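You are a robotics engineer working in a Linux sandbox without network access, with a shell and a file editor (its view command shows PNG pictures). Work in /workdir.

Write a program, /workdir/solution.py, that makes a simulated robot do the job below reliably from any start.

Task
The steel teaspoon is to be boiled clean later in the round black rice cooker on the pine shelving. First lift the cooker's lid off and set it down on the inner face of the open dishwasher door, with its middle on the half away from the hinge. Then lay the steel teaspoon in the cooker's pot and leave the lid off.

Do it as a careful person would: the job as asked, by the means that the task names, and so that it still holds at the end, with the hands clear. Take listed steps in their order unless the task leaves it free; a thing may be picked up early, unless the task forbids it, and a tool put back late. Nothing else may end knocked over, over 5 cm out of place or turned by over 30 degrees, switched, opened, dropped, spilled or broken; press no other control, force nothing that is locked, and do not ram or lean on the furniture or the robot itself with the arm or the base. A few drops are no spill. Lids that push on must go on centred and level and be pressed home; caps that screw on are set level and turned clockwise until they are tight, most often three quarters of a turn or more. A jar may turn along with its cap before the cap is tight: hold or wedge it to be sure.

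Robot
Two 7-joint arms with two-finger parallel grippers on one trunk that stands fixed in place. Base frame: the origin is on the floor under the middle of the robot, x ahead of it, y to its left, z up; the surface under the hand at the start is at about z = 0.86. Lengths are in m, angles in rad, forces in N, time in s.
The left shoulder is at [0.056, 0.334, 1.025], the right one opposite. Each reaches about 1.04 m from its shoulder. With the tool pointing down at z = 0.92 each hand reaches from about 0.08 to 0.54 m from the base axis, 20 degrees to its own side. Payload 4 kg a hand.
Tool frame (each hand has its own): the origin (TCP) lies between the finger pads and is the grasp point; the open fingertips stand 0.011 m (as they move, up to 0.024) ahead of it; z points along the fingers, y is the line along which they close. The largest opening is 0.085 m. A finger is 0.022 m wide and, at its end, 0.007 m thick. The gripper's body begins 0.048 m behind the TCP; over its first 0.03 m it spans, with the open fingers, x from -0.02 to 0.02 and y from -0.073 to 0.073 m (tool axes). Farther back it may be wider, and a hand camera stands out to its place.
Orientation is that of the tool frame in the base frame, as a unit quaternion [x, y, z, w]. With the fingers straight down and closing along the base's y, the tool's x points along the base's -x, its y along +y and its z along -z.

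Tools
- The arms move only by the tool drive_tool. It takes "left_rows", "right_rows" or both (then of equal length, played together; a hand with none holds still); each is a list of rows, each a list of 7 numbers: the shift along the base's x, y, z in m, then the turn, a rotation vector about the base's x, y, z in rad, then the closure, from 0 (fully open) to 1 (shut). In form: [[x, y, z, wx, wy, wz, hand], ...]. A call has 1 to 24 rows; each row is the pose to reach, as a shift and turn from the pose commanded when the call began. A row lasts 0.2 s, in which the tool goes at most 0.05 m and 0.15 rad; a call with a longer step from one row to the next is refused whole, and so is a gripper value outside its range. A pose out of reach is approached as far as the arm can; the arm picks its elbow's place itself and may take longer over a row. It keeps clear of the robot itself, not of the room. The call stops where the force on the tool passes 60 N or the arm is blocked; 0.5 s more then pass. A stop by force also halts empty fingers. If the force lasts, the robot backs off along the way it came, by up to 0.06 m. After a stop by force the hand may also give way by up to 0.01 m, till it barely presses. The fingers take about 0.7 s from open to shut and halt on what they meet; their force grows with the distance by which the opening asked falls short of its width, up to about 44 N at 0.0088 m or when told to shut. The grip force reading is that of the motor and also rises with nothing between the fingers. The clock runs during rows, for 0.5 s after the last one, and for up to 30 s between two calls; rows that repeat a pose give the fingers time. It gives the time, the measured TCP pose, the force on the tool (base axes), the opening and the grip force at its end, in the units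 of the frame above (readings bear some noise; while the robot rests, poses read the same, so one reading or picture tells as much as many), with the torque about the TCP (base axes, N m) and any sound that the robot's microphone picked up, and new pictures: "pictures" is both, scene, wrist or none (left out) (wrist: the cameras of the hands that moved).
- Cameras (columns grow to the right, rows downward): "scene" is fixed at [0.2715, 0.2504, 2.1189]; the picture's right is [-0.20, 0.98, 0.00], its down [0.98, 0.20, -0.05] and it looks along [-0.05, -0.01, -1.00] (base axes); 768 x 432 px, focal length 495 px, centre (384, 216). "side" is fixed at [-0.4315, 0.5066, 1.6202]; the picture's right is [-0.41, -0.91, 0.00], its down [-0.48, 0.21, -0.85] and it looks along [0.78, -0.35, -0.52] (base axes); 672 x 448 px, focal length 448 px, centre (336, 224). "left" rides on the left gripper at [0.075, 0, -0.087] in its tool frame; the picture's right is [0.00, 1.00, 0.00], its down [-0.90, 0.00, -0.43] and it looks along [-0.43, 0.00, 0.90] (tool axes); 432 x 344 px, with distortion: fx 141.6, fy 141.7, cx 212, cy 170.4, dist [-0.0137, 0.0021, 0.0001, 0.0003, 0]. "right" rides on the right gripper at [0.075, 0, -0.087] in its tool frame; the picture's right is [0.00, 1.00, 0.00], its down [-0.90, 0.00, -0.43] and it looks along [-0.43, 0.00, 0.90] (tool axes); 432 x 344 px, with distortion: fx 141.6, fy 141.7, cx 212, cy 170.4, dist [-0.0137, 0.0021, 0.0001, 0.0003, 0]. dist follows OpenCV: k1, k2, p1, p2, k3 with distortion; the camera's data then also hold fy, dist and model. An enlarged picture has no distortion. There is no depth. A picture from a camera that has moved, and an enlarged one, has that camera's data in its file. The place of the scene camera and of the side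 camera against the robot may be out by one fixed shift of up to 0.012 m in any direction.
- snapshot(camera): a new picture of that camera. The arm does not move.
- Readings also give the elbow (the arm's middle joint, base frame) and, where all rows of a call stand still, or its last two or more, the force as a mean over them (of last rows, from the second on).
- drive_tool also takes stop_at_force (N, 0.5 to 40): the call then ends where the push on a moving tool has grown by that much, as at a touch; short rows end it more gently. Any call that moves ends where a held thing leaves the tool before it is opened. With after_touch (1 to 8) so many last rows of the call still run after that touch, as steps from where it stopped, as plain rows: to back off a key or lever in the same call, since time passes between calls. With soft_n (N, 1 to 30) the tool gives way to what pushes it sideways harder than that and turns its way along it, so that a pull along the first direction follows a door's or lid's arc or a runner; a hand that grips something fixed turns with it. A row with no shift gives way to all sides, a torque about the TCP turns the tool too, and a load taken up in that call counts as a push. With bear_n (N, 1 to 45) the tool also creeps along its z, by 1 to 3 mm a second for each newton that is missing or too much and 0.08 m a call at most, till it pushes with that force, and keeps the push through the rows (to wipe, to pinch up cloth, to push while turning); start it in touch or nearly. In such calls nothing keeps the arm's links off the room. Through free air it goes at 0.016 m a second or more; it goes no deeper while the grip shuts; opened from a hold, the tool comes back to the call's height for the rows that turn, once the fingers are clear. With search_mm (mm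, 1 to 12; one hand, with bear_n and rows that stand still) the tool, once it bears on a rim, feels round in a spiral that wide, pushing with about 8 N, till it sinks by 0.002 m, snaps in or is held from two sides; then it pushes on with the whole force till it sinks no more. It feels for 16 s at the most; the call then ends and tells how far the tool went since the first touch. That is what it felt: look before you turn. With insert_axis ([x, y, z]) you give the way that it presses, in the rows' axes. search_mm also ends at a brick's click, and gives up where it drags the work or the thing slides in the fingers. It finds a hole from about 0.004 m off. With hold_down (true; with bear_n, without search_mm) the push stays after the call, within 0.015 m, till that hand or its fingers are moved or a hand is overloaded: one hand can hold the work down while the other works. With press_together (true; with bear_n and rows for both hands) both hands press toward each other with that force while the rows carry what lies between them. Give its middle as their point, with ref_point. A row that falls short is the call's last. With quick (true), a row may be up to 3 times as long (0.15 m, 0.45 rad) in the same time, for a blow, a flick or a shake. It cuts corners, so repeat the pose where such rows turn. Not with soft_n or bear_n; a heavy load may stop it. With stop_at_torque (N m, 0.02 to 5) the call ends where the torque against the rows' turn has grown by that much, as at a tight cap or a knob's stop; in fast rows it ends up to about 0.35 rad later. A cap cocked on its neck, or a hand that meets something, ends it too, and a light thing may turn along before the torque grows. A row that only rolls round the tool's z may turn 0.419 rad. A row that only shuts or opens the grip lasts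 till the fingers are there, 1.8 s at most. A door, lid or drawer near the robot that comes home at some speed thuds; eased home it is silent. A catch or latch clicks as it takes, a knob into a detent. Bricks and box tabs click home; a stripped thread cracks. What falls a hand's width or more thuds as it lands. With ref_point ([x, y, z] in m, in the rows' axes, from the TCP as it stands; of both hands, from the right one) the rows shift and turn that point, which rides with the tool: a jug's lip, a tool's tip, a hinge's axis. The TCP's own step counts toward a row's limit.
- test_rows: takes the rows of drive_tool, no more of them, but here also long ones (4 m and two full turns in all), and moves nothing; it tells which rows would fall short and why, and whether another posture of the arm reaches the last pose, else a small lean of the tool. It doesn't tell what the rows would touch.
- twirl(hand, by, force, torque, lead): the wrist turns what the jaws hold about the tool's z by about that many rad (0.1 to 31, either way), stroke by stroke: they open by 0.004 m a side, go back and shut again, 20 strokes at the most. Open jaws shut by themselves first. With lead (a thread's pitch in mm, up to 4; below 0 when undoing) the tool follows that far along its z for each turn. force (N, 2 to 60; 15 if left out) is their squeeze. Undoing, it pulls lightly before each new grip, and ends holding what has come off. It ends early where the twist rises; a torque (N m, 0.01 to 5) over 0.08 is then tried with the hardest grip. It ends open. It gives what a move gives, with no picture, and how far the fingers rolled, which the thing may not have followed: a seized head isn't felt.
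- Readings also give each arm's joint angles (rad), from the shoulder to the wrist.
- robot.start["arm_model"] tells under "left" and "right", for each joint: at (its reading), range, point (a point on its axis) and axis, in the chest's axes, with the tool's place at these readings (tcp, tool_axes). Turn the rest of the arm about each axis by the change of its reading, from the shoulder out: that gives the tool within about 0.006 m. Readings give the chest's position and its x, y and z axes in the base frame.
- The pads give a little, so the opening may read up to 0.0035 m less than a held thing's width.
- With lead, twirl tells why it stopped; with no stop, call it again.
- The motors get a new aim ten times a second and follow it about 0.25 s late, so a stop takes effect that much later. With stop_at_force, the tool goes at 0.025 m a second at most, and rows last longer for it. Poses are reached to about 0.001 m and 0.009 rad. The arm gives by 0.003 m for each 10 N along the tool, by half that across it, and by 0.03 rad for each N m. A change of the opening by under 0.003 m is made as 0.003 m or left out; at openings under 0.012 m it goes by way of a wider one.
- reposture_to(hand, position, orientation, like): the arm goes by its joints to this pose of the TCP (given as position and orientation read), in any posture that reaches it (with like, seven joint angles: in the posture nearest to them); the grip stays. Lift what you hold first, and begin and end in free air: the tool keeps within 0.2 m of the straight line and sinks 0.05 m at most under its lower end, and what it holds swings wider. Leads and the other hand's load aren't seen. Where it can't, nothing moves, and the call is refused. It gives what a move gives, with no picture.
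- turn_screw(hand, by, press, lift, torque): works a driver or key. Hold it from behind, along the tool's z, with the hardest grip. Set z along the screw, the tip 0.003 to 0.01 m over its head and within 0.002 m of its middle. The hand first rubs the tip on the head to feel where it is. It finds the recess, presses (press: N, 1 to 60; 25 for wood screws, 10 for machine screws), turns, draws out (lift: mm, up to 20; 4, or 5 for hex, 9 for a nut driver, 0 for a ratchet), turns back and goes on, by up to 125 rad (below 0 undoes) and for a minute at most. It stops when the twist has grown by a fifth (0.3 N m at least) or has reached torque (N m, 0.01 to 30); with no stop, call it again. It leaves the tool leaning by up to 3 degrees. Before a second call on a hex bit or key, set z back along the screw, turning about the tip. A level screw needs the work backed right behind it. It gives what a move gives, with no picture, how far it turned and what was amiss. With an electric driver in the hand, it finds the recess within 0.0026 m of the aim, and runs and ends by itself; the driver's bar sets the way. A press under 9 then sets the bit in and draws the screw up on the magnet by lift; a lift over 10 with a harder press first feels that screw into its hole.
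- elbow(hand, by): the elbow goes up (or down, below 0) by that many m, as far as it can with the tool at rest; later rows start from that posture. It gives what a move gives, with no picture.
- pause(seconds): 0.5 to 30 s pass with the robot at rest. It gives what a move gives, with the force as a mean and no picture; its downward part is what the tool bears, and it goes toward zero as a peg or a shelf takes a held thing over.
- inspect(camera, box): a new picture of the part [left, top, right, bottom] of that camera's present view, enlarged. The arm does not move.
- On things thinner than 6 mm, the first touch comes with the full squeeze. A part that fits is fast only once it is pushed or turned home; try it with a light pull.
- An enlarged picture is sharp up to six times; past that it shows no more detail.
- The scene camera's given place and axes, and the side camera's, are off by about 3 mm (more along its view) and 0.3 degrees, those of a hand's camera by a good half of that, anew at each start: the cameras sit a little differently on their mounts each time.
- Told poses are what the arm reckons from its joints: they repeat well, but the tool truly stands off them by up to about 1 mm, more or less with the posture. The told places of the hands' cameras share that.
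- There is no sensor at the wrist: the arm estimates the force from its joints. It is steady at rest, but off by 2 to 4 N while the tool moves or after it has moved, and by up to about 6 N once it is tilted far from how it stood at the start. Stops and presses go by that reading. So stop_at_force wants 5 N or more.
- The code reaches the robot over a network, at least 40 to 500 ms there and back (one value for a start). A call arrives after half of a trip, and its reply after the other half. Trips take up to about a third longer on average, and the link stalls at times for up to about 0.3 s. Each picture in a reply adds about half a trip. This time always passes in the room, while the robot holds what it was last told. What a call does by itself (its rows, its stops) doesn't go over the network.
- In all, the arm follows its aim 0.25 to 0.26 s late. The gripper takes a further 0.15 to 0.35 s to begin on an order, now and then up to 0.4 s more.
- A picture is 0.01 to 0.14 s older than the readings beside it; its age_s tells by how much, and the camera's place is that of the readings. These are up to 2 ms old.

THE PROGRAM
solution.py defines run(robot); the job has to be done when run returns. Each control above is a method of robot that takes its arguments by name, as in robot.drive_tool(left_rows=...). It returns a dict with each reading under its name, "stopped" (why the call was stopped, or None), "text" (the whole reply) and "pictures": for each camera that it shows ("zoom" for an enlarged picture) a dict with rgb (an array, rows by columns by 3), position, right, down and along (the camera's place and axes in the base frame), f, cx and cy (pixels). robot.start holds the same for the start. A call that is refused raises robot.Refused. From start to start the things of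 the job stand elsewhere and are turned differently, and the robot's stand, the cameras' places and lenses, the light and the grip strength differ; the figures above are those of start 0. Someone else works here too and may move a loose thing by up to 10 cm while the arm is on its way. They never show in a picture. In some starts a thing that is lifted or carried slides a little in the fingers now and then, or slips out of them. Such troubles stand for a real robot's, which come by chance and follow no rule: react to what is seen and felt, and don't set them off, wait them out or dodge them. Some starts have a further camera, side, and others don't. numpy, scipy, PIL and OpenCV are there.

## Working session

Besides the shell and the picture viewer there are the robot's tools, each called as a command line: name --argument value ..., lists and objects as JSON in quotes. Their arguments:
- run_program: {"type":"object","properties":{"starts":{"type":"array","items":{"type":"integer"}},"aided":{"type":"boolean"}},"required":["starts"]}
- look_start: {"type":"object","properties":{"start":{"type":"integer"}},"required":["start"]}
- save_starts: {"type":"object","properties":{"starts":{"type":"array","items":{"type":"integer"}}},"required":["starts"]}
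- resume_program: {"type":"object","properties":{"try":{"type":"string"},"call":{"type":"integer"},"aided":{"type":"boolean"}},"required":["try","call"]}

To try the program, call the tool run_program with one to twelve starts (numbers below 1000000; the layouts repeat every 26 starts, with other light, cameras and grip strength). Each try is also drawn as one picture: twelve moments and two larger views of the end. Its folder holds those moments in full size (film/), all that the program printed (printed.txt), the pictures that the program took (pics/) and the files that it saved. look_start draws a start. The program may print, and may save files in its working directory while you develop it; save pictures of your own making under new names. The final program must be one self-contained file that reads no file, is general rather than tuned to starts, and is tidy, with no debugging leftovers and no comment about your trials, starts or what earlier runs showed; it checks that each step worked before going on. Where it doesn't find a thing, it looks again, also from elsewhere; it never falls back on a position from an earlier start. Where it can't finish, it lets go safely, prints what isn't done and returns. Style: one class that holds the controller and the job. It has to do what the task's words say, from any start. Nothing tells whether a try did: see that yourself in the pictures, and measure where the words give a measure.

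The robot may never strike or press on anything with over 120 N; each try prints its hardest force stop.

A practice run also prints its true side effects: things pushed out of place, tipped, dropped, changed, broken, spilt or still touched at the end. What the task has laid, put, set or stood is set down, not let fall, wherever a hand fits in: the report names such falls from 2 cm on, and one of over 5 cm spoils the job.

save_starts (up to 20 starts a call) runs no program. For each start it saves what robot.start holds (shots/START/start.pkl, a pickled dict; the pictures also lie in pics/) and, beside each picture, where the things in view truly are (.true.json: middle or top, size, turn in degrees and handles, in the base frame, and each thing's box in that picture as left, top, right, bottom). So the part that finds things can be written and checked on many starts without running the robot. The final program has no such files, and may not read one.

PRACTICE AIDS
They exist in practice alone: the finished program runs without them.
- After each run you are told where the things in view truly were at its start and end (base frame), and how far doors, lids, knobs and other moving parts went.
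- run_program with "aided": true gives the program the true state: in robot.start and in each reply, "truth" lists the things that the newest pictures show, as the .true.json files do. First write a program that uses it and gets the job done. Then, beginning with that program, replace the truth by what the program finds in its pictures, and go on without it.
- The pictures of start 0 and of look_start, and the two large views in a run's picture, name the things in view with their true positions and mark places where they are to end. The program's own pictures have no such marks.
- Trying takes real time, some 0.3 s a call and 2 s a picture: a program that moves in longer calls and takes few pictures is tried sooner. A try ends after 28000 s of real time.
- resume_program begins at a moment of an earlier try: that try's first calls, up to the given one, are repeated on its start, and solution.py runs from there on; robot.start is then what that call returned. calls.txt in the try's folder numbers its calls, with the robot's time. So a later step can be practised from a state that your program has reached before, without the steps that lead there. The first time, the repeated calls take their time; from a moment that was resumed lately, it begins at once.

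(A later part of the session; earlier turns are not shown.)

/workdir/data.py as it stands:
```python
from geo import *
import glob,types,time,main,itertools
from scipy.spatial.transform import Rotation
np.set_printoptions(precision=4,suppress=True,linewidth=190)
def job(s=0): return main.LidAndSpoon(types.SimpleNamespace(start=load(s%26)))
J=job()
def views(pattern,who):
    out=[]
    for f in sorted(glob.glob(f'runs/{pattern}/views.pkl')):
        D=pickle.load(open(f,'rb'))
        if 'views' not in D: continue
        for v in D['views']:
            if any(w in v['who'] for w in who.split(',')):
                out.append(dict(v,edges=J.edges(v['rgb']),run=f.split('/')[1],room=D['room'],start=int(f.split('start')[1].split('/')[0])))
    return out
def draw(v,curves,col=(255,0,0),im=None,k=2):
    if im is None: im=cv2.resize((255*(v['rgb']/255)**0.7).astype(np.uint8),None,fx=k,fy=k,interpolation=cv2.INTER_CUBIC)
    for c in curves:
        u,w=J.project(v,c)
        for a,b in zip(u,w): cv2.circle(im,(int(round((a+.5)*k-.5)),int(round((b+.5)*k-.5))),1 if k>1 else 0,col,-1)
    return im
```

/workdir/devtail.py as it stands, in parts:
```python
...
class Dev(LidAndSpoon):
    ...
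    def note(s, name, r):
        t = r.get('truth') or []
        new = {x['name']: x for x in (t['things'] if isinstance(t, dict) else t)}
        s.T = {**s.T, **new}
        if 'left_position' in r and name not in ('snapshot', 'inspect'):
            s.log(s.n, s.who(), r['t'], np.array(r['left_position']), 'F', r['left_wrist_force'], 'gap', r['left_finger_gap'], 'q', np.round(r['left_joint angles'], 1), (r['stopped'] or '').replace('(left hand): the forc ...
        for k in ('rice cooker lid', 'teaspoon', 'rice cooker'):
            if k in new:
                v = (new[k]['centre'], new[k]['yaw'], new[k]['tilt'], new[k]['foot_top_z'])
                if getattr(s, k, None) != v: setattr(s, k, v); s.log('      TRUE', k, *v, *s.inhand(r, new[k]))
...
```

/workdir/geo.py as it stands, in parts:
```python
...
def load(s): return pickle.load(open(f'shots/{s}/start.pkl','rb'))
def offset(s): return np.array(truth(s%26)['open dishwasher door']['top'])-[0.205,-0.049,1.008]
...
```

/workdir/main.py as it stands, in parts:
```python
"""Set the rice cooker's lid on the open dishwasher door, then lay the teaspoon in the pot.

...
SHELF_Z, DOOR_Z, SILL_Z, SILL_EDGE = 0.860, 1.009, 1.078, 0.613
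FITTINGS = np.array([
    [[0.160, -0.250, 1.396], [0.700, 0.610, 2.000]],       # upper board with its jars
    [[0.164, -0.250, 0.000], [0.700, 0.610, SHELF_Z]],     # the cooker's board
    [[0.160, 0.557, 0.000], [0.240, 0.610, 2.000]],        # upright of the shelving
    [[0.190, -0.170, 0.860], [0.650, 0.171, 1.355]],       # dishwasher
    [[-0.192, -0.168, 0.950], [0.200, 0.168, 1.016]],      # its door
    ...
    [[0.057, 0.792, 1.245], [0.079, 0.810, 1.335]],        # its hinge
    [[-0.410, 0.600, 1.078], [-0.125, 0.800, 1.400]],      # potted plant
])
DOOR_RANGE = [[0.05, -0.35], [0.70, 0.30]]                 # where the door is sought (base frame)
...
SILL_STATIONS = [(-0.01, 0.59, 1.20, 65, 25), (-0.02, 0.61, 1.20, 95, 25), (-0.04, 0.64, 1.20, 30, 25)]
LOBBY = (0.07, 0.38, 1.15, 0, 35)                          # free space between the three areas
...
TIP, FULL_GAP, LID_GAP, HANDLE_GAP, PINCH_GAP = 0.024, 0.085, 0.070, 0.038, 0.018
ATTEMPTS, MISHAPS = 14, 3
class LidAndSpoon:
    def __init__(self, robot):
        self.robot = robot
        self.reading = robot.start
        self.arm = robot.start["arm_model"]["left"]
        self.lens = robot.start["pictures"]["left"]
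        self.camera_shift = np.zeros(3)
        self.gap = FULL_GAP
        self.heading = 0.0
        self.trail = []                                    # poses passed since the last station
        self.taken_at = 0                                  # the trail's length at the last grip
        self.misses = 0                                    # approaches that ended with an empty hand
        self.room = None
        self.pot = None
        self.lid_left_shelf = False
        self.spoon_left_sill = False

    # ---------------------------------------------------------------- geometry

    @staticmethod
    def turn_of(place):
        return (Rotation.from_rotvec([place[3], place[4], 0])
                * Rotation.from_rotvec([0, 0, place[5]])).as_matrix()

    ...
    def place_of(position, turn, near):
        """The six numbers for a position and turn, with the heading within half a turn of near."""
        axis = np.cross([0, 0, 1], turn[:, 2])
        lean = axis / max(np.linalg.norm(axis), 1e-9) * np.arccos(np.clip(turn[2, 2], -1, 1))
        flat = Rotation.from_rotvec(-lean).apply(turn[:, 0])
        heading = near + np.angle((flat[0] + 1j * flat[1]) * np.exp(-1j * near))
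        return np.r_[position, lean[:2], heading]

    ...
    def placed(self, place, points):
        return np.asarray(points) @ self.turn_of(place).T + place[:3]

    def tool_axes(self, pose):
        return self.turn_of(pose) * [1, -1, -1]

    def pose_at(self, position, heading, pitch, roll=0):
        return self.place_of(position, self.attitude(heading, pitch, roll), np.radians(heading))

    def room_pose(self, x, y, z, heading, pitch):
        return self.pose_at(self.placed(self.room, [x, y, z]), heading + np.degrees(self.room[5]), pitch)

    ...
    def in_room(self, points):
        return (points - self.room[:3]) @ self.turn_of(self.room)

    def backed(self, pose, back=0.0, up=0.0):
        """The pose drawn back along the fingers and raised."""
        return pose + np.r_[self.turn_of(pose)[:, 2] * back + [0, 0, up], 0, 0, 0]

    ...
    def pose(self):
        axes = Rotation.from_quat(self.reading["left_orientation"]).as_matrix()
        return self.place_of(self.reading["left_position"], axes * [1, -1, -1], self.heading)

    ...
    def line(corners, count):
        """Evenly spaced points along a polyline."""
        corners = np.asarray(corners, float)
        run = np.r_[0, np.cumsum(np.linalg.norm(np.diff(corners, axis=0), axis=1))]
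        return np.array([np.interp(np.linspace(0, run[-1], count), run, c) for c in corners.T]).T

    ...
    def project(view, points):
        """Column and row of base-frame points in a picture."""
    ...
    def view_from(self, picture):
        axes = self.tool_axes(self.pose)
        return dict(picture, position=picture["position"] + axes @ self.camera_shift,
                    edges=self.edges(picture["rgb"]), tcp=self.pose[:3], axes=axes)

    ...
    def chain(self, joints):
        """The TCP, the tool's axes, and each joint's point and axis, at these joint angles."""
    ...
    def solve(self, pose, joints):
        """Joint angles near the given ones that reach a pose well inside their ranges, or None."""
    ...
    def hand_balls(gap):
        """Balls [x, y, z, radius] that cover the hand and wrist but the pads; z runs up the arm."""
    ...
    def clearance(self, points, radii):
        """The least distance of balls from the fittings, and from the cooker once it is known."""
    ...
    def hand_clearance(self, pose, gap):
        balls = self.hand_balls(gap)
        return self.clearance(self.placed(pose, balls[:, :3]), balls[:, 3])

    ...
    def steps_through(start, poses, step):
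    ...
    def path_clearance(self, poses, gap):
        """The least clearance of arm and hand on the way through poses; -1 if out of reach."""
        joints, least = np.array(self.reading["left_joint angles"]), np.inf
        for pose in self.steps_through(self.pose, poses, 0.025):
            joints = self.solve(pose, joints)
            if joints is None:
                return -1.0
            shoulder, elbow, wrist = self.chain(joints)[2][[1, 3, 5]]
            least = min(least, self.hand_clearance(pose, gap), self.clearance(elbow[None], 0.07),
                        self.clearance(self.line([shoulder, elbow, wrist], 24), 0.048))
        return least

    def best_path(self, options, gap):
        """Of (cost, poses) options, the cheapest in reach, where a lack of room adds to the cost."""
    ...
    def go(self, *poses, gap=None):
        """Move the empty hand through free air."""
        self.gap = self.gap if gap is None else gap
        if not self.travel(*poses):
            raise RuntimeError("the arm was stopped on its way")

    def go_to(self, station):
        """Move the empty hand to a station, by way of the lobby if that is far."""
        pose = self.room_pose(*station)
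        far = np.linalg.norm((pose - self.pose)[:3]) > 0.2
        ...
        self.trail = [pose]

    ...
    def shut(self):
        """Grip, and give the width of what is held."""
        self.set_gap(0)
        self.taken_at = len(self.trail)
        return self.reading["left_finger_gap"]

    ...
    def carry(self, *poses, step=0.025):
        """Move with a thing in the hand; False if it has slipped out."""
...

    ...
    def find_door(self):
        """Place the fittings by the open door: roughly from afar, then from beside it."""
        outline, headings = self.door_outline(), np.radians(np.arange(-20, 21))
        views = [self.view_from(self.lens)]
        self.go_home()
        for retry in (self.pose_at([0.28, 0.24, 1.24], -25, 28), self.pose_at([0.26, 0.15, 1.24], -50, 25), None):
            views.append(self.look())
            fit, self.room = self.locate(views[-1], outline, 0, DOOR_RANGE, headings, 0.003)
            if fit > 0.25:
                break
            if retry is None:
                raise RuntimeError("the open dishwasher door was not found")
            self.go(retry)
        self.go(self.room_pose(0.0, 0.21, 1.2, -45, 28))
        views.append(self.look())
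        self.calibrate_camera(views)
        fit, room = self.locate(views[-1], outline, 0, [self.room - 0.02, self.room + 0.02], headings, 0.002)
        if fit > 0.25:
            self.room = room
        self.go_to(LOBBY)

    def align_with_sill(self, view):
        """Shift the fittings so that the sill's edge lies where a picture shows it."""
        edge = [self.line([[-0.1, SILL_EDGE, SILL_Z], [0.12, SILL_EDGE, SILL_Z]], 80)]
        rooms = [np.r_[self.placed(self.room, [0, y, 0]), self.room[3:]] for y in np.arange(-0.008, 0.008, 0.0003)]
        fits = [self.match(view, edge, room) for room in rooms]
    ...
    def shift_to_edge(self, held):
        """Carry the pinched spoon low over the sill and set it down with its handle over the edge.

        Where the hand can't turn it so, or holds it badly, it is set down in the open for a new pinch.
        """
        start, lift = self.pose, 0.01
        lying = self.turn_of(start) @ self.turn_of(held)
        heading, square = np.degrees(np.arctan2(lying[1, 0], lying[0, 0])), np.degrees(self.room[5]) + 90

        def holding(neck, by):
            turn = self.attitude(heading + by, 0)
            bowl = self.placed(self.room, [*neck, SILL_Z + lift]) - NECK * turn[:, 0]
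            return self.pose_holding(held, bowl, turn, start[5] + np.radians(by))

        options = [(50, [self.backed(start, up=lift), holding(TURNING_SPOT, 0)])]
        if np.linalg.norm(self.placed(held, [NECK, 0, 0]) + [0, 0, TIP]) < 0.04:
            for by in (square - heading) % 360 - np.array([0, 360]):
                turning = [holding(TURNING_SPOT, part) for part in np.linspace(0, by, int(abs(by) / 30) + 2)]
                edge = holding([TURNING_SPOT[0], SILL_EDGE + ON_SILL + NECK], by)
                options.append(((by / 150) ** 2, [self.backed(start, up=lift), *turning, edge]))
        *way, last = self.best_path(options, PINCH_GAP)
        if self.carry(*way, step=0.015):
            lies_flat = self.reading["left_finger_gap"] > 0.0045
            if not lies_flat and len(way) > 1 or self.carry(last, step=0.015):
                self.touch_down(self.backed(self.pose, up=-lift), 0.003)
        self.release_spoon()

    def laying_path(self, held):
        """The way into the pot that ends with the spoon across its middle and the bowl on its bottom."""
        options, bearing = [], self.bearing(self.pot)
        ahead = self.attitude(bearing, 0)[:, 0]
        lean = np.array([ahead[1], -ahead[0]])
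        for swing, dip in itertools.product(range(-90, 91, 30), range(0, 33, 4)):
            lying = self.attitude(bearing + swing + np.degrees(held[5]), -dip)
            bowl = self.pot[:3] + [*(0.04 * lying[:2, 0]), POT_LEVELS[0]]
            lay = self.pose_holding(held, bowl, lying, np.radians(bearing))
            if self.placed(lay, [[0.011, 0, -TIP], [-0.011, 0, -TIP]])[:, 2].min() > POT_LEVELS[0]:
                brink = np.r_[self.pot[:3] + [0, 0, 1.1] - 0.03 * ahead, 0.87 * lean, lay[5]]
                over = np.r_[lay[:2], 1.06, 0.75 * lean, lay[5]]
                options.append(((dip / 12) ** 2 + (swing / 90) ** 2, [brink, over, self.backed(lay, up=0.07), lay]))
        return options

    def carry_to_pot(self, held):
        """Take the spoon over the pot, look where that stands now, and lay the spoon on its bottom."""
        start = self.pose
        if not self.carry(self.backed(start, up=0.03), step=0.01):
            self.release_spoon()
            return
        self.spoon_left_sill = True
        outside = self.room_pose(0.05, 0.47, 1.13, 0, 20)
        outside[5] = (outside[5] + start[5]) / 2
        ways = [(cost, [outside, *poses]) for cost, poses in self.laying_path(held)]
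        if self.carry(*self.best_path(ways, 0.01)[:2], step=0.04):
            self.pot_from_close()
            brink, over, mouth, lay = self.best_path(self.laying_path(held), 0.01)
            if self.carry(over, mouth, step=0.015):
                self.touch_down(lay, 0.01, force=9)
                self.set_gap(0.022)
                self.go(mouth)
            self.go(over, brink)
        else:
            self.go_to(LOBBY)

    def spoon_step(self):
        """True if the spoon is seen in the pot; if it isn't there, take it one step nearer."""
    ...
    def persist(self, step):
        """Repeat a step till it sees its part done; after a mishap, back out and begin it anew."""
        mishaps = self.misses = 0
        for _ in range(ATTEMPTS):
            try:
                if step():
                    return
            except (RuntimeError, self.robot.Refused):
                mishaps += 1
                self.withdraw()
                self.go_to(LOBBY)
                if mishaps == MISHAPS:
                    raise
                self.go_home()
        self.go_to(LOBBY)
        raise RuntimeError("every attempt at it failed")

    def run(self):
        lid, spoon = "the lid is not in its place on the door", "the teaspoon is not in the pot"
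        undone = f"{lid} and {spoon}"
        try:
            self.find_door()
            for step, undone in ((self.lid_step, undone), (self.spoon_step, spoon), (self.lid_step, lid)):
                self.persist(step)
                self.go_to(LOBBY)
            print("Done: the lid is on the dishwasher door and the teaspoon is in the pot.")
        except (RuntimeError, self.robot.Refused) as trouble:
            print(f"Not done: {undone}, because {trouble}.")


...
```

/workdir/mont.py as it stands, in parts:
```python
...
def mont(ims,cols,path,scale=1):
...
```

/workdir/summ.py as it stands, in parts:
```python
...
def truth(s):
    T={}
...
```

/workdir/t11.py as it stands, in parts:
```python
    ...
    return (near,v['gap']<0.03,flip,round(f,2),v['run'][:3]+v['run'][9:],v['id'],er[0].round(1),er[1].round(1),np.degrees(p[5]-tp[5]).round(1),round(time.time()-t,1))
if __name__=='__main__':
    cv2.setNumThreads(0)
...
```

```bash
cd /workdir && cat > t2.py <<'E'
# offline kinematic run of the spoon stage: python3 t2.py layouts | sweep N
from data import *
from main import *
import sys
from multiprocessing import Pool
class Fake(LidAndSpoon):
    def put(s,p,q):
        s.reading=dict(s.reading,left_position=p[:3],left_orientation=Rotation.from_matrix(s.tool_axes(p)).as_quat(),stopped=None);s.reading['left_joint angles']=q;s.heading=p[5]
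    def go_home(s): s.put(s.pose_at([0.28,0.33,1.24],0,30),np.array([0.01,-0.555,0.005,1.71,0.007,1.466,0]));s.trail=[s.pose]
    def travel(s,*poses,step=0.035,**o):
        q=s.reading['left_joint angles'];who=sys._getframe(2).f_code.co_name
        for p in s.steps_through(s.pose,poses,0.02):
            q=s.solve(p,q)
            if q is None: raise RuntimeError('short '+who)
            s.put(p,q);s.c=min(s.c,(round(s.hand_clearance(p,s.gap),3),who))
            if s.held is not None:
                s.spoon=s.place_of(s.placed(p,s.held[:3]),s.turn_of(p)@s.turn_of(s.held),0)
                P=s.placed(s.spoon,[[0.02,0,0.009],[0,0.014,0.009],[0,-0.014,0.009],[-0.117,0,0.003]])
                if p[2]>1.0 and not o and np.linalg.norm((p-s.p0)[:3])>0.009: s.cs=min(s.cs,(round(s.clearance(P,0),3),who))
        return True
    def touch_down(s,p,*a,**k): s.travel(p,stop_at_force=1);return True
    def set_gap(s,g):
        s.gap=g;s.reading['left_finger_gap']=g or 0.006;b=s.turn_of(s.pose).T;s.p0=s.pose
        s.held=None if g else s.place_of(b@(s.spoon-s.pose)[:3],b@s.turn_of(s.spoon),0)
        if not g: s.out.append('grip a=%.0f tilt=%.0f h=%.0f'%(1000*((s.placed(s.pose,[0,0,-TIP])-s.spoon[:3])@s.turn_of(s.spoon))[0],np.degrees(np.linalg.norm(s.pose[3:5])),np.degrees(s.pose[5])))
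        elif s.pose[2]<1: s.out.append('lay %s'%np.degrees(s.pose[3:]).round())
    def find_spoon(s): s.go_to(SILL_STATIONS[0]);s.spoon[2:5]=SILL_Z,0,0;return s.spoon.copy()
    def spoon_from_close(s,p): return p
    def pot_from_close(s): pass
    def locate_spoon(s,*a): return [s.spoon[2]<0.95]
def work(a):
    n,sp=a;J=Fake(types.SimpleNamespace(start=load(n)));T=truth(n);J.room=np.r_[offset(n)+[0.281,-0.049,0],0,0,0]
    J.pot=np.r_[T['rice cooker lid']['centre'][:2],0,0,0,0];J.held=None;J.c=J.cs=(1,'');J.out=[];J.go_home();J.go_to(LOBBY)
    if sp is None: sp=np.r_[J.in_room(np.array(T['teaspoon']['centre']))[:2],T['teaspoon']['yaw']]
    J.spoon=np.r_[J.placed(J.room,[*sp[:2],1.078]),0,0,np.radians(sp[2])];J.spoon[:3]=J.placed(J.spoon,[0.0475,0,0]);t=time.time()
    try:
        for k in range(6):
            if J.spoon_step(): break
        else: J.out.append('LOOP')
    except RuntimeError as e: J.out.append('FAIL '+str(e))
    return n,np.round(sp,3),*J.out,float(J.c[0]),J.c[1],float(J.cs[0]),J.cs[1],round(time.time()-t,1)
if __name__=='__main__':
    if sys.argv[1]=='layouts': A=[(n,None) for n in range(26)]
    else:
        R=np.random.default_rng(1);A=[]
        while len(A)<int(sys.argv[2]):
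            sp=np.array([R.uniform(-0.12,0.11),R.uniform(0.625,0.795),R.uniform(-180,180)]);d=np.exp(1j*np.radians(sp[2]));e=sp[0]+1j*sp[1]+d*np.array([0.07,-0.07,0.047+0.014j,0.047-0.014j])
            if e.real.max()<0.122 and e.real.min()>-0.17 and e.imag.max()<0.82: A.append((int(R.integers(26)),sp))
    with Pool(2) as P:
        for r in P.map(work,A):
            if sys.argv[1]=='layouts' or len(r)!=10 or r[-5]<0.006 or r[-3]<0.004 or 'FAIL' in str(r): print(*r)
E
time python3 t2.py layouts
```

```text
0 [  0.02    0.689 -76.   ] grip a=-40 tilt=0 h=-76 FAIL the hand has no room to get there 0.029 shift_to_edge 0.013 shift_to_edge 0.3
1 [  -0.024    0.726 -118.   ] grip a=-40 tilt=11 h=63 grip a=-40 tilt=4 h=62 grip a=-40 tilt=4 h=62 grip a=-40 tilt=4 h=62 grip a=-80 tilt=0 h=-90 lay [-12. -21. -30.] 0.019 grip_spoon 0.013 shift_to_edge 2.0
2 [  0.049   0.638 169.   ] grip a=-40 tilt=0 h=169 grip a=-80 tilt=0 h=-90 lay [-10. -22. -24.] 0.018 grip_spoon 0.013 shift_to_edge 1.1
3 [ 0.025  0.67  45.   ] grip a=-40 tilt=8 h=45 grip a=-80 tilt=0 h=-90 lay [ 11. -26.  24.] 0.019 grip_spoon 0.013 shift_to_edge 1.0
4 [ -0.001   0.754 -79.   ] grip a=-40 tilt=8 h=-79 grip a=-80 tilt=0 h=-90 lay [  2. -20.   5.] 0.012 shift_to_edge 0.004 shift_to_edge 0.5
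5 [ -0.033   0.696 -52.   ] grip a=-40 tilt=6 h=-52 FAIL the hand has no room to get there 0.019 shift_to_edge 0.013 shift_to_edge 0.4
6 [ -0.036   0.755 112.   ] grip a=-40 tilt=12 h=-68 grip a=-80 tilt=0 h=-90 lay [-12. -25. -25.] 0.016 grip_spoon -0.002 shift_to_edge 1.2
7 [  0.06    0.644 150.   ] grip a=-40 tilt=4 h=150 grip a=-80 tilt=0 h=-90 lay [ -7. -23. -18.] 0.019 carry_to_pot 0.013 shift_to_edge 0.8
8 [   0.012    0.71  -120.   ] grip a=-40 tilt=9 h=60 grip a=-40 tilt=4 h=60 grip a=-40 tilt=4 h=60 grip a=-40 tilt=4 h=60 grip a=-80 tilt=0 h=-90 lay [  4. -20.  10.] 0.019 grip_spoon 0.013 shift_to_edge 1.4
9 [-0.023  0.73  45.   ] grip a=-40 tilt=14 h=46 grip a=-40 tilt=4 h=45 grip a=-80 tilt=0 h=-90 lay [  3. -20.   7.] 0.015 grip_spoon 0.013 shift_to_edge 0.8
10 [  0.025   0.739 -51.   ] grip a=-40 tilt=8 h=-51 grip a=-80 tilt=0 h=-90 lay [  1. -20.   3.] 0.016 grip_spoon 0.013 shift_to_edge 0.5
11 [ -0.031   0.743 118.   ] grip a=-40 tilt=8 h=-62 grip a=-80 tilt=0 h=-90 lay [-12. -26. -24.] 0.019 carry_to_pot 0.006 shift_to_edge 1.5
12 [  0.03   0.67 141.  ] grip a=-40 tilt=0 h=141 grip a=-80 tilt=0 h=-90 lay [ -1. -24.  -2.] 0.019 grip_spoon 0.013 shift_to_edge 0.7
13 [  0.059   0.747 119.   ] grip a=-40 tilt=13 h=-61 FAIL the hand has no room to get there 0.013 grip_spoon 1.0  0.3
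14 [  -0.049    0.659 -107.   ] grip a=-40 tilt=8 h=73 grip a=-40 tilt=4 h=73 grip a=-40 tilt=4 h=73 grip a=-40 tilt=4 h=73 grip a=-40 tilt=4 h=73 grip a=-40 tilt=4 h=73 LOOP 0.021 grip_spoon 0.013 shift_to_edge 1.8
15 [ -0.004   0.657 102.   ] grip a=-40 tilt=0 h=-78 grip a=-80 tilt=0 h=-90 lay [ -1. -20.  -2.] 0.019 grip_spoon 0.015 shift_to_edge 0.6
16 [ -0.012   0.734 153.   ] grip a=-40 tilt=9 h=-27 grip a=-80 tilt=0 h=-90 lay [  4. -20.  11.] 0.019 grip_spoon 0.013 shift_to_edge 0.4
17 [ -0.026   0.715 -23.   ] grip a=-40 tilt=4 h=-23 grip a=-80 tilt=0 h=-90 lay [  1. -20.   4.] 0.019 grip_spoon 0.013 shift_to_edge 0.5
18 [  0.035   0.761 131.   ] grip a=-40 tilt=20 h=-51 grip a=-40 tilt=0 h=-49 grip a=-80 tilt=0 h=-90 lay [  4. -24.  10.] 0.015 grip_spoon -0.002 shift_to_edge 1.1
19 [ 0.01   0.649 42.   ] grip a=-40 tilt=0 h=42 grip a=-80 tilt=0 h=-90 lay [  0. -20.   1.] 0.019 grip_spoon 0.013 shift_to_edge 0.4
20 [ -0.008   0.743 129.   ] grip a=-40 tilt=6 h=-51 grip a=-80 tilt=0 h=-90 lay [ -8. -23. -19.] 0.017 grip_spoon 0.013 shift_to_edge 0.9
21 [  0.054   0.751 146.   ] grip a=-40 tilt=18 h=145 grip a=-40 tilt=0 h=-34 grip a=-80 tilt=0 h=-90 lay [  4. -20.  10.] 0.014 grip_spoon 0.01 shift_to_edge 0.7
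22 [ -0.021   0.746 104.   ] grip a=-40 tilt=8 h=-76 grip a=-80 tilt=0 h=-90 lay [  4. -24.   9.] 0.017 grip_spoon -0.002 shift_to_edge 1.0
23 [  0.065   0.741 111.   ] grip a=-40 tilt=12 h=-69 FAIL the hand has no room to get there 0.014 grip_spoon 1.0  0.3
24 [ -0.019   0.657 112.   ] grip a=-40 tilt=6 h=112 grip a=-80 tilt=0 h=-90 lay [  3. -28.   7.] 0.019 grip_spoon 0.014 shift_to_edge 1.4
25 [ -0.026   0.743 -84.   ] grip a=-40 tilt=4 h=-84 grip a=-80 tilt=0 h=-90 lay [  1. -20.   4.] 0.019 grip_spoon 0.004 shift_to_edge 0.5
real	0m12.059s
user	0m22.693s
sys	0m0.156s
```

```bash
cd /workdir && cat > t3.py <<'E'
from t2 import *
def why(J,poses,gap):
    q=np.array(J.reading['left_joint angles']);best=(9,)
    for p in J.steps_through(J.pose,poses,0.025):
        q0=q;q=J.solve(p,q)
        if q is None: return 'IK',q0.round(2),np.degrees(p[5]).round()
        sh,el,wr=J.chain(q)[2][[1,3,5]];B=J.hand_balls(gap)
        P=np.vstack([np.c_[J.placed(p,B[:,:3]),B[:,3]],np.r_[el,0.07],np.c_[J.line([sh,el,wr],24),np.full(24,0.048)]])
        c=[J.clearance(x[None,:3],x[3]) for x in P];i=np.argmin(c)
        if c[i]<best[0]: best=(round(c[i],3),int(i-len(B)),J.in_room(P[i,:3]).round(3),J.in_room(el).round(2),np.degrees(p[5]).round())
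    return best
o=Fake.best_path
def bp(s,options,gap):
    if len(options)<4:
        for c,p in options: print('   ',round(c,1),*why(s,p,gap))
    r=o(s,options,gap);print('chosen',*why(s,r,gap));return r
Fake.best_path=bp
for n in map(int,sys.argv[1:]): print(*work((n,None)))
E
python3 t3.py 0 9 13 | cut -c1-150; python3 t3.py 14 | head -12
```

```text
chosen 0.035 -13 [0.077 0.685 1.171] [-0.14  0.41  1.44] -76.0
    50 0.024 20 [-0.067  0.568  1.429] [-0.16  0.41  1.44] -76.0
    1.2 0.024 20 [-0.067  0.568  1.429] [-0.16  0.41  1.44] -76.0
    1.7 IK [-0.34  0.15  0.73  1.52 -0.1   1.51  2.98] -115.0
chosen 0.024 20 [-0.067  0.568  1.429] [-0.16  0.41  1.44] -76.0
    0 IK [ 1.25 -0.68  0.83  1.56  0.7   1.99  0.48] -47.0
0 [  0.02    0.689 -76.   ] grip a=-40 tilt=0 h=-76 FAIL the hand has no room to get there 0.029 shift_to_edge 0.013 shift_to_edge 0.7
chosen 0.016 -17 [0.038 0.761 1.253] [-0.19  0.4   1.44] 46.0
    50 0.019 -17 [0.037 0.766 1.224] [-0.19  0.41  1.44] 46.0
    0.1 0.001 -21 [0.064 0.635 1.416] [-0.16  0.42  1.44] 91.0
    4.4 IK [-0.7   0.19  0.59  1.48 -0.33  1.61  2.99] -103.0
chosen 0.019 -17 [0.037 0.766 1.224] [-0.19  0.41  1.44] 46.0
chosen 0.022 19 [-0.072  0.561  1.424] [-0.15  0.43  1.44] 45.0
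    50 0.024 19 [-0.073  0.561  1.43 ] [-0.15  0.43  1.44] 45.0
    0.1 0.018 19 [-0.08   0.563  1.43 ] [-0.15  0.43  1.44] 90.0
    4.4 IK [-0.76  0.08  0.21  1.57 -0.    1.43  2.97] -121.0
chosen 0.018 19 [-0.08   0.563  1.43 ] [-0.15  0.43  1.44] 90.0
    0 0.019 -12 [0.035 0.608 1.107] [-0.24  0.4   1.44] -90.0
chosen 0.019 -12 [0.035 0.608 1.107] [-0.24  0.4   1.44] -90.0
chosen 0.018 21 [0.125 0.421 1.34 ] [-0.08  0.39  1.42] 7.0
chosen 0.018 21 [0.125 0.421 1.34 ] [-0.08  0.39  1.42] 7.0
9 [-0.023  0.73  45.   ] grip a=-40 tilt=14 h=46 grip a=-40 tilt=4 h=45 grip a=-80 tilt=0 h=-90 lay [  3. -20.   7.] 0.015 grip_spoon 0.013 shift_to_e
chosen 0.014 -10 [0.079 0.768 1.244] [-0.14  0.42  1.41] -61.0
    50 0.003 22 [-0.088  0.572  1.422] [-0.22  0.36  1.44] -61.0
    4.9 IK [-0.42  0.65  1.21  1.05 -0.58  1.99 -1.07] 148.0
    0.0 -0.017 22 [-0.102  0.6    1.422] [-0.21  0.37  1.44] -90.0
13 [  0.059   0.747 119.   ] grip a=-40 tilt=13 h=-61 FAIL the hand has no room to get there 0.013 grip_spoon 1.0  0.6
chosen 0.021 -10 [-0.094  0.654  1.18 ] [-0.21  0.4   1.45] 73.0
    50 0.021 -10 [-0.094  0.654  1.19 ] [-0.21  0.4   1.45] 73.0
    1.7 IK [-0.47  0.15  0.73  1.52 -0.24  1.54 -2.92] 242.0
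    1.2 -0.009 21 [-0.098  0.596  1.428] [-0.2   0.41  1.44] -90.0
chosen 0.021 -10 [-0.094  0.654  1.19 ] [-0.21  0.4   1.45] 73.0
chosen 0.028 20 [-0.059  0.571  1.423] [-0.17  0.42  1.44] 73.0
    50 0.03 20 [-0.059  0.571  1.429] [-0.17  0.42  1.44] 73.0
    1.7 IK [-0.42  0.15  0.71  1.52 -0.16  1.52 -2.99] 242.0
    1.2 0.002 20 [-0.097  0.572  1.431] [-0.2   0.42  1.44] -90.0
chosen 0.03 20 [-0.059  0.571  1.429] [-0.17  0.42  1.44] 73.0
chosen 0.028 -8 [0.036 0.749 1.26 ] [-0.17  0.42  1.44] 73.0
    50 0.03 20 [-0.059  0.571  1.429] [-0.17  0.42  1.44] 73.0
```

```bash
cd /workdir && python3 - <<'E'
from data import *
from main import *
for s in (0,1,13,24): print(truth(s)['potted plant'])
ims=[]
for s in (0,2,13):
    P=load(s)['pictures'];room=np.r_[offset(s)+[0.281,-0.049,0],0,0,0]
    lo,hi=FITTINGS[-1]
    C=[]
    for z in (1.078,1.2,1.3,1.4): C.append(J.placed(room,J.line([[lo[0],lo[1],z],[hi[0],lo[1],z],[hi[0],hi[1],z],[lo[0],hi[1],z]],90)))
    for cam in ('scene','side'):
        if cam in P and len(ims)<4:
            im=draw(P[cam],C,k=2);u,v=J.project(P[cam],J.placed(room,[[-0.2,0.66,1.25]]));u=int(np.clip(u[0]*2-330,0,im.shape[1]-660));v=int(np.clip(v[0]*2-300,0,im.shape[0]-600))
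            ims.append(im[v:v+600,u:u+660])
mont(ims[:3],3,'v/a.png')
E
```

```text
{'name': 'potted plant', 'centre': [0.024, 0.609, 1.185], 'size': [0.299, 0.197, 0.455], 'yaw': 0.0, 'tilt': 0, 'foot_top_z': [0.957, 1.412], 'box': [0, 197, 203, 448]}
{'name': 'potted plant', 'centre': [0.024, 0.609, 1.185], 'size': [0.299, 0.197, 0.455], 'yaw': 0.0, 'tilt': 0, 'foot_top_z': [0.957, 1.412], 'box': [65, 276, 241, 448]}
{'name': 'potted plant', 'centre': [0.074, 0.659, 1.185], 'size': [0.299, 0.197, 0.455], 'yaw': 0.0, 'tilt': 0, 'foot_top_z': [0.957, 1.412], 'box': [0, 179, 167, 448]}
{'name': 'potted plant', 'centre': [0.174, 0.659, 1.185], 'size': [0.299, 0.197, 0.455], 'yaw': 0.0, 'tilt': 0, 'foot_top_z': [0.957, 1.412], 'box': [93, 347, 282, 432]}
```

View /workdir/v/a.png

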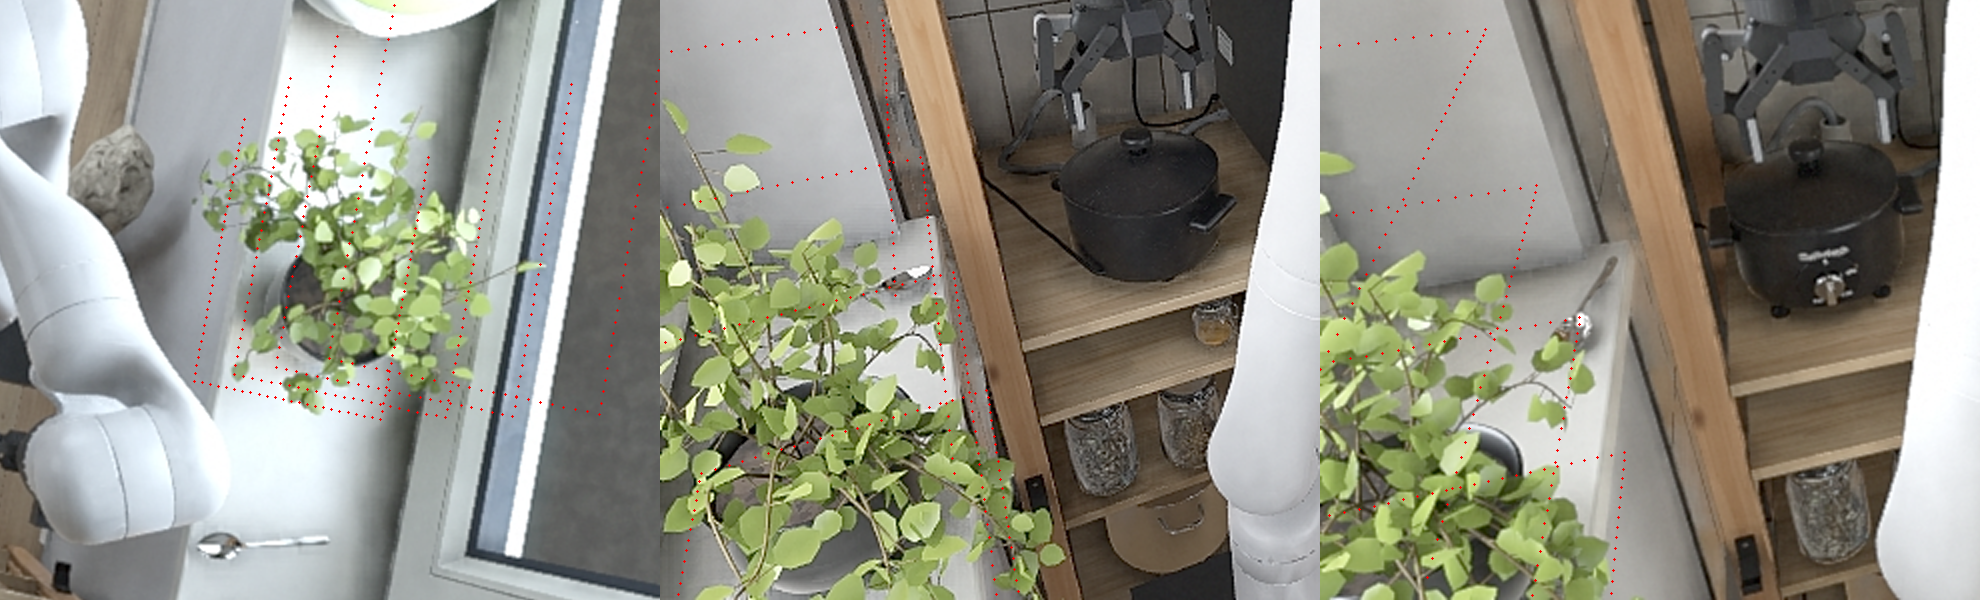

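```bash
cd /workdir && cat > ed.py <<'E'
def edit(*pairs,f='/workdir/main.py'):
    s=open(f).read()
    for a,b in zip(pairs[::2],pairs[1::2]):
        assert s.count(a)==1,(s.count(a),a)
        s=s.replace(a,b)
    open(f,'w').write(s)
def method(name,new,f='/workdir/main.py'):
    import re
    s=open(f).read();i=s.index('    def '+name+'(');j=i+10+re.search(r'\n\n(    (def |@|# ---)|\ndef )',s[i+10:]).start()
    open(f,'w').write(s[:i]+new.strip('\n')+s[j:] if new else s[:i]+s[j+2:])
E
python3 - <<'E'
from ed import *
edit('''    [[-0.410, 0.600, 1.078], [-0.125, 0.800, 1.400]],      # potted plant
''','''    [[-0.410, 0.600, 1.078], [-0.125, 0.800, 1.310]],      # potted plant
    [[-0.410, 0.650, 1.310], [-0.170, 0.800, 1.410]],      # its tall sprigs
''','''        views = [self.view_from(self.lens)]
        self.go_home()
''','''        views = [self.view_from(self.lens)]
        self.stand_upright(self.pose_at([0.28, 0.33, 1.24], 0, 30))
''','''            self.room = room
        self.go_to(LOBBY)
''','''            self.room = room
''','''        self.spoon_left_sill = False
        spoon = self.find_spoon()
''','''        self.spoon_left_sill = False
        self.go_to_lobby()
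        spoon = self.find_spoon()
''','''                self.go_to(LOBBY)
                if mishaps == MISHAPS:
                    raise
                self.go_home()
        self.go_to(LOBBY)
''','''                self.go_to_lobby()
                if mishaps == MISHAPS:
                    raise
        self.go_to_lobby()
''','''                self.persist(step)
                self.go_to(LOBBY)
''','''                self.persist(step)
            self.go_to_lobby()
''','''        else:
            self.go_to(LOBBY)
''','''        else:
            self.go_to_lobby()
''','''        mishaps = self.misses = 0
''','''        self.go_to_lobby()
        mishaps = self.misses = 0
''')
method('go_to','''
    def stand_upright(self, pose):
        """Bring the arm to a pose in front of the shoulder, with its elbow up and no joint wound round."""
        self.reading = self.robot.reposture_to(
            hand="left", position=pose[:3].tolist(), like=[0, -0.5, 0, 1.7, 0, 1.4, 0],
            orientation=Rotation.from_matrix(self.tool_axes(pose)).as_quat().tolist())
        self.heading, self.trail = 0.0, [pose]

    def go_to_lobby(self):
        lobby = self.room_pose(*LOBBY)
        self.go(lobby, gap=FULL_GAP)
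        if np.abs(self.reading["left_joint angles"][::2]).max() > 0.3:
            self.stand_upright(lobby)
        self.trail = [lobby]

    def go_to(self, station):
        """Move the empty hand to a station, by way of the lobby if that is far."""
        pose = self.room_pose(*station)
        if np.linalg.norm((pose - self.pose)[:3]) > 0.2:
            self.go_to_lobby()
        self.go(pose, gap=FULL_GAP)
        self.trail = [pose]
''')
method('go_home','')
edit("    def go_home(s): s.put(s.pose_at([0.28,0.33,1.24],0,30),np.array([0.01,-0.555,0.005,1.71,0.007,1.466,0]));s.trail=[s.pose]","    def stand_upright(s,p): s.put(p,s.solve(p,np.array([0.01,-0.555,0.005,1.71,0.007,1.466,0])));s.trail=[s.pose]","J.go_home();J.go_to(LOBBY)","J.stand_upright(J.room_pose(*LOBBY))",f='t2.py')
E
python3 t2.py layouts | sed 's/grip //g; s/shift_to_edge/shift/g; s/a=-80 tilt=0 h=-90/DEEP/; s/  */ /g'
```

```text
0 [ 0.02 0.689 -76. ] a=-40 tilt=0 h=-76 DEEP lay [ -0. -20. -1.] 0.019 grip_spoon 0.013 shift 0.7
1 [ -0.024 0.726 -118. ] a=-40 tilt=12 h=62 a=-40 tilt=0 h=62 DEEP lay [ -0. -24. -0.] 0.019 grip_spoon 0.013 shift 1.3
2 [ 0.049 0.638 169. ] a=-40 tilt=0 h=169 DEEP lay [ 3. -28. 6.] 0.018 grip_spoon 0.013 shift 1.0
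3 [ 0.025 0.67 45. ] a=-40 tilt=6 h=45 DEEP lay [ 11. -26. 24.] 0.019 grip_spoon 0.013 shift 1.0
4 [ -0.001 0.754 -79. ] a=-40 tilt=8 h=-79 DEEP lay [ 2. -24. 5.] 0.012 shift 0.004 shift 0.9
5 [ -0.033 0.696 -52. ] a=-40 tilt=0 h=-52 DEEP lay [ -0. -28. -1.] 0.019 grip_spoon 0.013 shift 1.1
6 [ -0.036 0.755 112. ] a=-40 tilt=13 h=-68 DEEP lay [-12. -25. -25.] 0.019 grip_spoon -0.002 shift 1.1
7 [ 0.06 0.644 150. ] a=-40 tilt=4 h=150 DEEP lay [ -7. -23. -18.] 0.019 carry_to_pot 0.013 shift 0.8
8 [ 0.012 0.71 -120. ] a=-40 tilt=8 h=60 DEEP lay [ 4. -24. 10.] 0.019 grip_spoon 0.013 shift 0.6
9 [-0.023 0.73 45. ] a=-40 tilt=13 h=45 DEEP lay [ 3. -20. 7.] 0.018 grip_spoon 0.013 shift 0.4
10 [ 0.025 0.739 -51. ] a=-40 tilt=8 h=-51 DEEP lay [ 1. -20. 3.] 0.016 grip_spoon 0.013 shift 0.5
11 [ -0.031 0.743 118. ] a=-40 tilt=8 h=-62 DEEP lay [-12. -26. -24.] 0.019 carry_to_pot 0.006 shift 1.3
12 [ 0.03 0.67 141. ] a=-40 tilt=0 h=141 DEEP lay [ -1. -24. -2.] 0.019 grip_spoon 0.013 shift 0.7
13 [ 0.059 0.747 119. ] a=-40 tilt=13 h=-61 DEEP lay [ 1. -20. 4.] 0.013 grip_spoon 0.003 shift 0.5
14 [ -0.049 0.659 -107. ] a=-40 tilt=6 h=73 DEEP lay [ 3. -28. 6.] 0.017 grip_spoon 0.013 shift 1.0
15 [ -0.004 0.657 102. ] a=-40 tilt=0 h=102 DEEP lay [ -1. -20. -2.] 0.019 grip_spoon 0.015 shift 0.5
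16 [ -0.012 0.734 153. ] a=-40 tilt=6 h=-27 DEEP lay [ 4. -20. 11.] 0.017 grip_spoon 0.013 shift 0.4
17 [ -0.026 0.715 -23. ] a=-40 tilt=0 h=-23 DEEP lay [ 1. -20. 4.] 0.019 grip_spoon 0.013 shift 0.4
18 [ 0.035 0.761 131. ] a=-40 tilt=20 h=-51 DEEP lay [ 4. -24. 10.] 0.012 shift -0.002 shift 0.9
19 [ 0.01 0.649 42. ] a=-40 tilt=0 h=42 DEEP lay [ 0. -20. 1.] 0.019 grip_spoon 0.013 shift 0.4
20 [ -0.008 0.743 129. ] a=-40 tilt=6 h=-51 DEEP lay [ -8. -23. -19.] 0.017 grip_spoon 0.013 shift 0.9
21 [ 0.054 0.751 146. ] a=-40 tilt=18 h=145 DEEP lay [ 4. -20. 10.] 0.011 shift 0.01 shift 0.5
22 [ -0.021 0.746 104. ] a=-40 tilt=9 h=-76 DEEP lay [ 4. -24. 9.] 0.018 grip_spoon -0.002 shift 0.9
23 [ 0.065 0.741 111. ] a=-40 tilt=12 h=-69 DEEP lay [-10. -26. -22.] 0.014 grip_spoon 0.005 shift 1.2
24 [ -0.019 0.657 112. ] a=-40 tilt=0 h=-68 DEEP lay [ 3. -28. 7.] 0.019 grip_spoon 0.014 shift 1.0
25 [ -0.026 0.743 -84. ] a=-40 tilt=4 h=-84 DEEP lay [ 2. -24. 4.] 0.019 grip_spoon 0.004 shift 0.7
```

```bash
cd /workdir && python3 - <<'E'
from ed import *
edit('''        options = [(50, [self.backed(start, up=lift), holding(TURNING_SPOT, 0)])]
''','''        unturned = holding(TURNING_SPOT, 0)
        lifted = self.backed(0.75 * start + 0.25 * unturned, up=0.75 * lift)
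        options = [(50, [lifted, unturned])]
''','[self.backed(start, up=lift), *turning, edge]','[lifted, *turning, edge]',
'[brink, over, self.backed(lay, up=0.07), lay]','[brink, over, lay]',
'''            brink, over, mouth, lay = self.best_path(self.laying_path(held), 0.01)
            if self.carry(over, mouth, step=0.015):
                self.touch_down(lay, 0.01, force=9)
                self.set_gap(0.022)
                self.go(mouth)
''','''            brink, over, lay = self.best_path(self.laying_paths(held), 0.01)
            if self.carry(over, step=0.015):
                self.touch_down(lay, 0.01, force=9)
                self.set_gap(0.022)
''','def laying_path(','def laying_paths(','in self.laying_path(held)]','in self.laying_paths(held)]',
'"""The way into the pot that ends with the spoon across its middle and the bowl on its bottom."""','"""The ways into the pot, with their costs, that end with the spoon\'s bowl on the bottom."""')
E
python3 t2.py layouts | sed 's/grip //g; s/shift_to_edge/shift/g; s/a=-80 tilt=0 h=-90/DEEP/; s/  */ /g; s/\[[^]]*\]//' | cut -c1-110 | head -14;  time python3 t2.py sweep 120 | sed 's/grip //g; s/shift_to_edge/shift/g; s/a=-80 tilt=0 h=-90/DEEP/; s/  */ /g; s/lay \[[^]]*\]//; s/the hand has//'
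```

```text
0  a=-40 tilt=0 h=-76 DEEP lay [ -0. -20. -1.] 0.019 grip_spoon 0.013 shift 0.4
1  a=-40 tilt=12 h=62 a=-40 tilt=0 h=62 DEEP lay [ -0. -20. -0.] 0.019 grip_spoon 0.013 shift 0.7
2  a=-40 tilt=0 h=169 DEEP lay [ 2. -20. 6.] 0.018 grip_spoon 0.013 shift 0.4
3  a=-40 tilt=6 h=45 DEEP lay [ -2. -20. -6.] 0.019 grip_spoon 0.013 shift 0.4
4  a=-40 tilt=8 h=-79 DEEP lay [ 2. -20. 5.] 0.012 shift 0.005 shift 0.4
5  a=-40 tilt=0 h=-52 DEEP lay [ -0. -20. -1.] 0.019 grip_spoon 0.013 shift 0.4
6  a=-40 tilt=13 h=-68 DEEP lay [ 2. -20. 5.] 0.019 grip_spoon 0.003 shift 0.4
7  a=-40 tilt=4 h=150 DEEP lay [ 4. -20. 12.] 0.019 grip_spoon 0.013 shift 0.4
8  a=-40 tilt=8 h=60 DEEP lay [ 4. -20. 10.] 0.019 grip_spoon 0.013 shift 0.4
9  a=-40 tilt=13 h=45 DEEP lay [ 3. -20. 7.] 0.018 grip_spoon 0.013 shift 0.4
10  a=-40 tilt=8 h=-51 DEEP lay [ 1. -20. 3.] 0.016 grip_spoon 0.013 shift 0.4
11  a=-40 tilt=8 h=-62 DEEP lay [ 2. -20. 6.] 0.019 grip_spoon 0.008 shift 0.4
12  a=-40 tilt=0 h=141 DEEP lay [ -1. -20. -2.] 0.019 grip_spoon 0.013 shift 0.4
13  a=-40 tilt=13 h=-61 DEEP lay [ 1. -20. 4.] 0.013 grip_spoon 0.008 shift 0.4
5 [ -0.008 0.792 166.197] FAIL  no room to get there 0.034 go_to 1.0 0.2
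23 [ 0.082 0.705 -81.343] a=-40 tilt=21 h=-80 FAIL  no room to get there 0.011 grip_spoon 1.0 0.2
20 [ 0.071 0.636 117.176] a=-40 tilt=14 h=-62 a=-40 tilt=0 h=-63 DEEP  0.016 grip_spoon 0.013 shift 0.6
0 [ -0.082 0.689 -65.974] a=-40 tilt=20 h=-64 FAIL  no room to get there 0.016 grip_spoon 1.0 0.2
17 [ -0.079 0.692 -177.903] a=-40 tilt=16 h=2 FAIL  no room to get there 0.015 grip_spoon 1.0 0.3
23 [ -0.061 0.637 -87.191] a=-40 tilt=12 h=-87 FAIL  no room to get there 0.02 grip_spoon 1.0 0.2
15 [ 0.073 0.749 -48.597] a=-40 tilt=21 h=-47 FAIL  no room to get there 0.009 grip_spoon 1.0 0.3
8 [ 0.062 0.754 34.916] a=-40 tilt=18 h=216 a=-40 tilt=0 h=35 DEEP  0.008 release_spoon 0.008 shift 0.7
10 [ -0.052 0.769 -135.194] a=-40 tilt=22 h=47 a=-40 tilt=0 h=45 DEEP  0.009 grip_spoon 0.008 shift 0.7
25 [ -0.054 0.752 -20.596] a=-40 tilt=13 h=-21 a=-40 tilt=0 h=-21 DEEP  0.016 grip_spoon 0.008 shift 0.6
20 [ -0.072 0.779 -173.942] FAIL  no room to get there 0.034 go_to 1.0 0.2
11 [-0.112 0.657 62.888] FAIL  no room to get there 0.034 go_to 1.0 0.2
4 [ -0.076 0.716 -17.626] a=-40 tilt=9 h=-17 DEEP  0.012 shift -0.008 shift 0.4
22 [ 0.034 0.769 157.951] a=-40 tilt=21 h=157 a=-40 tilt=0 h=-22 DEEP  0.01 grip_spoon 0.008 shift 0.6
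0 [ -0.093 0.686 -146.309] a=-70 tilt=9 h=33 FAIL  no room to get there 0.017 grip_spoon 1.0 0.2
7 [-0.098 0.751 54.242] FAIL  no room to get there 0.034 go_to 1.0 0.2
17 [ -0.084 0.691 -172.86 ] a=-40 tilt=20 h=7 FAIL  no room to get there 0.019 grip_spoon 1.0 0.2
1 [ -0.101 0.662 -30.726] a=-40 tilt=18 h=-30 FAIL  no room to get there 0.013 grip_spoon 1.0 0.2
12 [ -0.09 0.691 -57.89 ] a=-40 tilt=20 h=-56 FAIL  no room to get there 0.013 grip_spoon 1.0 0.3
17 [ -0.094 0.704 -146.848] a=-70 tilt=11 h=33 FAIL  no room to get there 0.021 grip_spoon 1.0 0.3
16 [ 0.022 0.63 110.672] a=-91 tilt=0 h=-69  0.019 carry_to_pot 0.022 carry_to_pot 0.1
12 [-0.082 0.672 18.115] a=-40 tilt=12 h=18 FAIL  no room to get there 0.019 grip_spoon 1.0 0.2
17 [ -0.108 0.661 -130.384] a=-100 tilt=14 h=49 FAIL  no room to get there 0.018 grip_spoon 1.0 0.2
8 [-0.102 0.671 27.489] a=-40 tilt=18 h=26 FAIL  no room to get there 0.014 grip_spoon 1.0 0.2
20 [ -0.059 0.673 116.814] a=-40 tilt=11 h=117 FAIL  no room to get there 0.018 grip_spoon 1.0 0.2
21 [ -0.079 0.732 -109.172] a=-40 tilt=20 h=-109 FAIL  no room to get there 0.012 grip_spoon 1.0 0.3
18 [-0.056 0.78 5.456] FAIL  no room to get there 0.034 go_to 1.0 0.2
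7 [ -0.08 0.707 -44.533] a=-40 tilt=14 h=-44 FAIL  no room to get there 0.019 grip_spoon 1.0 0.2
18 [ 0.067 0.704 -81.642] a=-40 tilt=16 h=-81 a=-40 tilt=0 h=-82 DEEP  0.01 shift 0.008 shift 0.6
7 [ -0.056 0.746 -101.963] a=-40 tilt=14 h=-101 a=-40 tilt=0 h=78 DEEP  0.016 release_spoon 0.008 shift 0.8
9 [ -0.111 0.641 -104.401] FAIL  no room to get there 0.034 go_to 1.0 0.2
0 [ -0.084 0.672 -28.654] a=-40 tilt=13 h=-28 FAIL  no room to get there 0.022 grip_spoon 1.0 0.2
15 [ -0.084 0.754 -67.494] a=-40 tilt=20 h=-66 FAIL  no room to get there 0.014 grip_spoon 1.0 0.3
9 [ 0.007 0.782 -179.26 ] FAIL  no room to get there 0.034 go_to 1.0 0.2
23 [ -0.083 0.747 -37.992] a=-40 tilt=16 h=-38 FAIL  no room to get there 0.017 grip_spoon 1.0 0.2
16 [ 0.06 0.628 -120.602] a=-40 tilt=4 h=-121 FAIL  no room to get there 0.033 grip_spoon 1.0 0.2
1 [ -0.072 0.72 100.014] a=-40 tilt=16 h=-79 FAIL  no room to get there 0.014 grip_spoon 1.0 0.2
24 [ 0.081 0.648 105.048] a=-40 tilt=21 h=-74 FAIL  no room to get there 0.015 grip_spoon 1.0 0.2
24 [-0.046 0.743 13.894] a=-40 tilt=13 h=14 a=-40 tilt=0 h=14 DEEP  0.019 grip_spoon 0.008 shift 0.9
3 [ -0.045 0.786 167.768] a=-100 tilt=23 h=166 a=-40 tilt=0 h=-12 DEEP  0.007 release_spoon 0.008 shift 0.6
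11 [ 0.089 0.753 -116.193] a=-40 tilt=23 h=-118 FAIL  no room to get there 0.007 grip_spoon 1.0 0.4
7 [ -0.071 0.655 -154.458] a=-40 tilt=13 h=25 FAIL  no room to get there 0.02 grip_spoon 1.0 0.3
1 [ -0.104 0.64 120.251] a=-100 tilt=9 h=-59 a=-40 tilt=0 h=-60 DEEP  0.017 release_spoon -0.002 shift 0.6
9 [-0.066 0.631 97.275] FAIL  no room to get there 0.034 go_to 1.0 0.0
real	0m23.327s
user	0m45.654s
sys	0m0.116s
```

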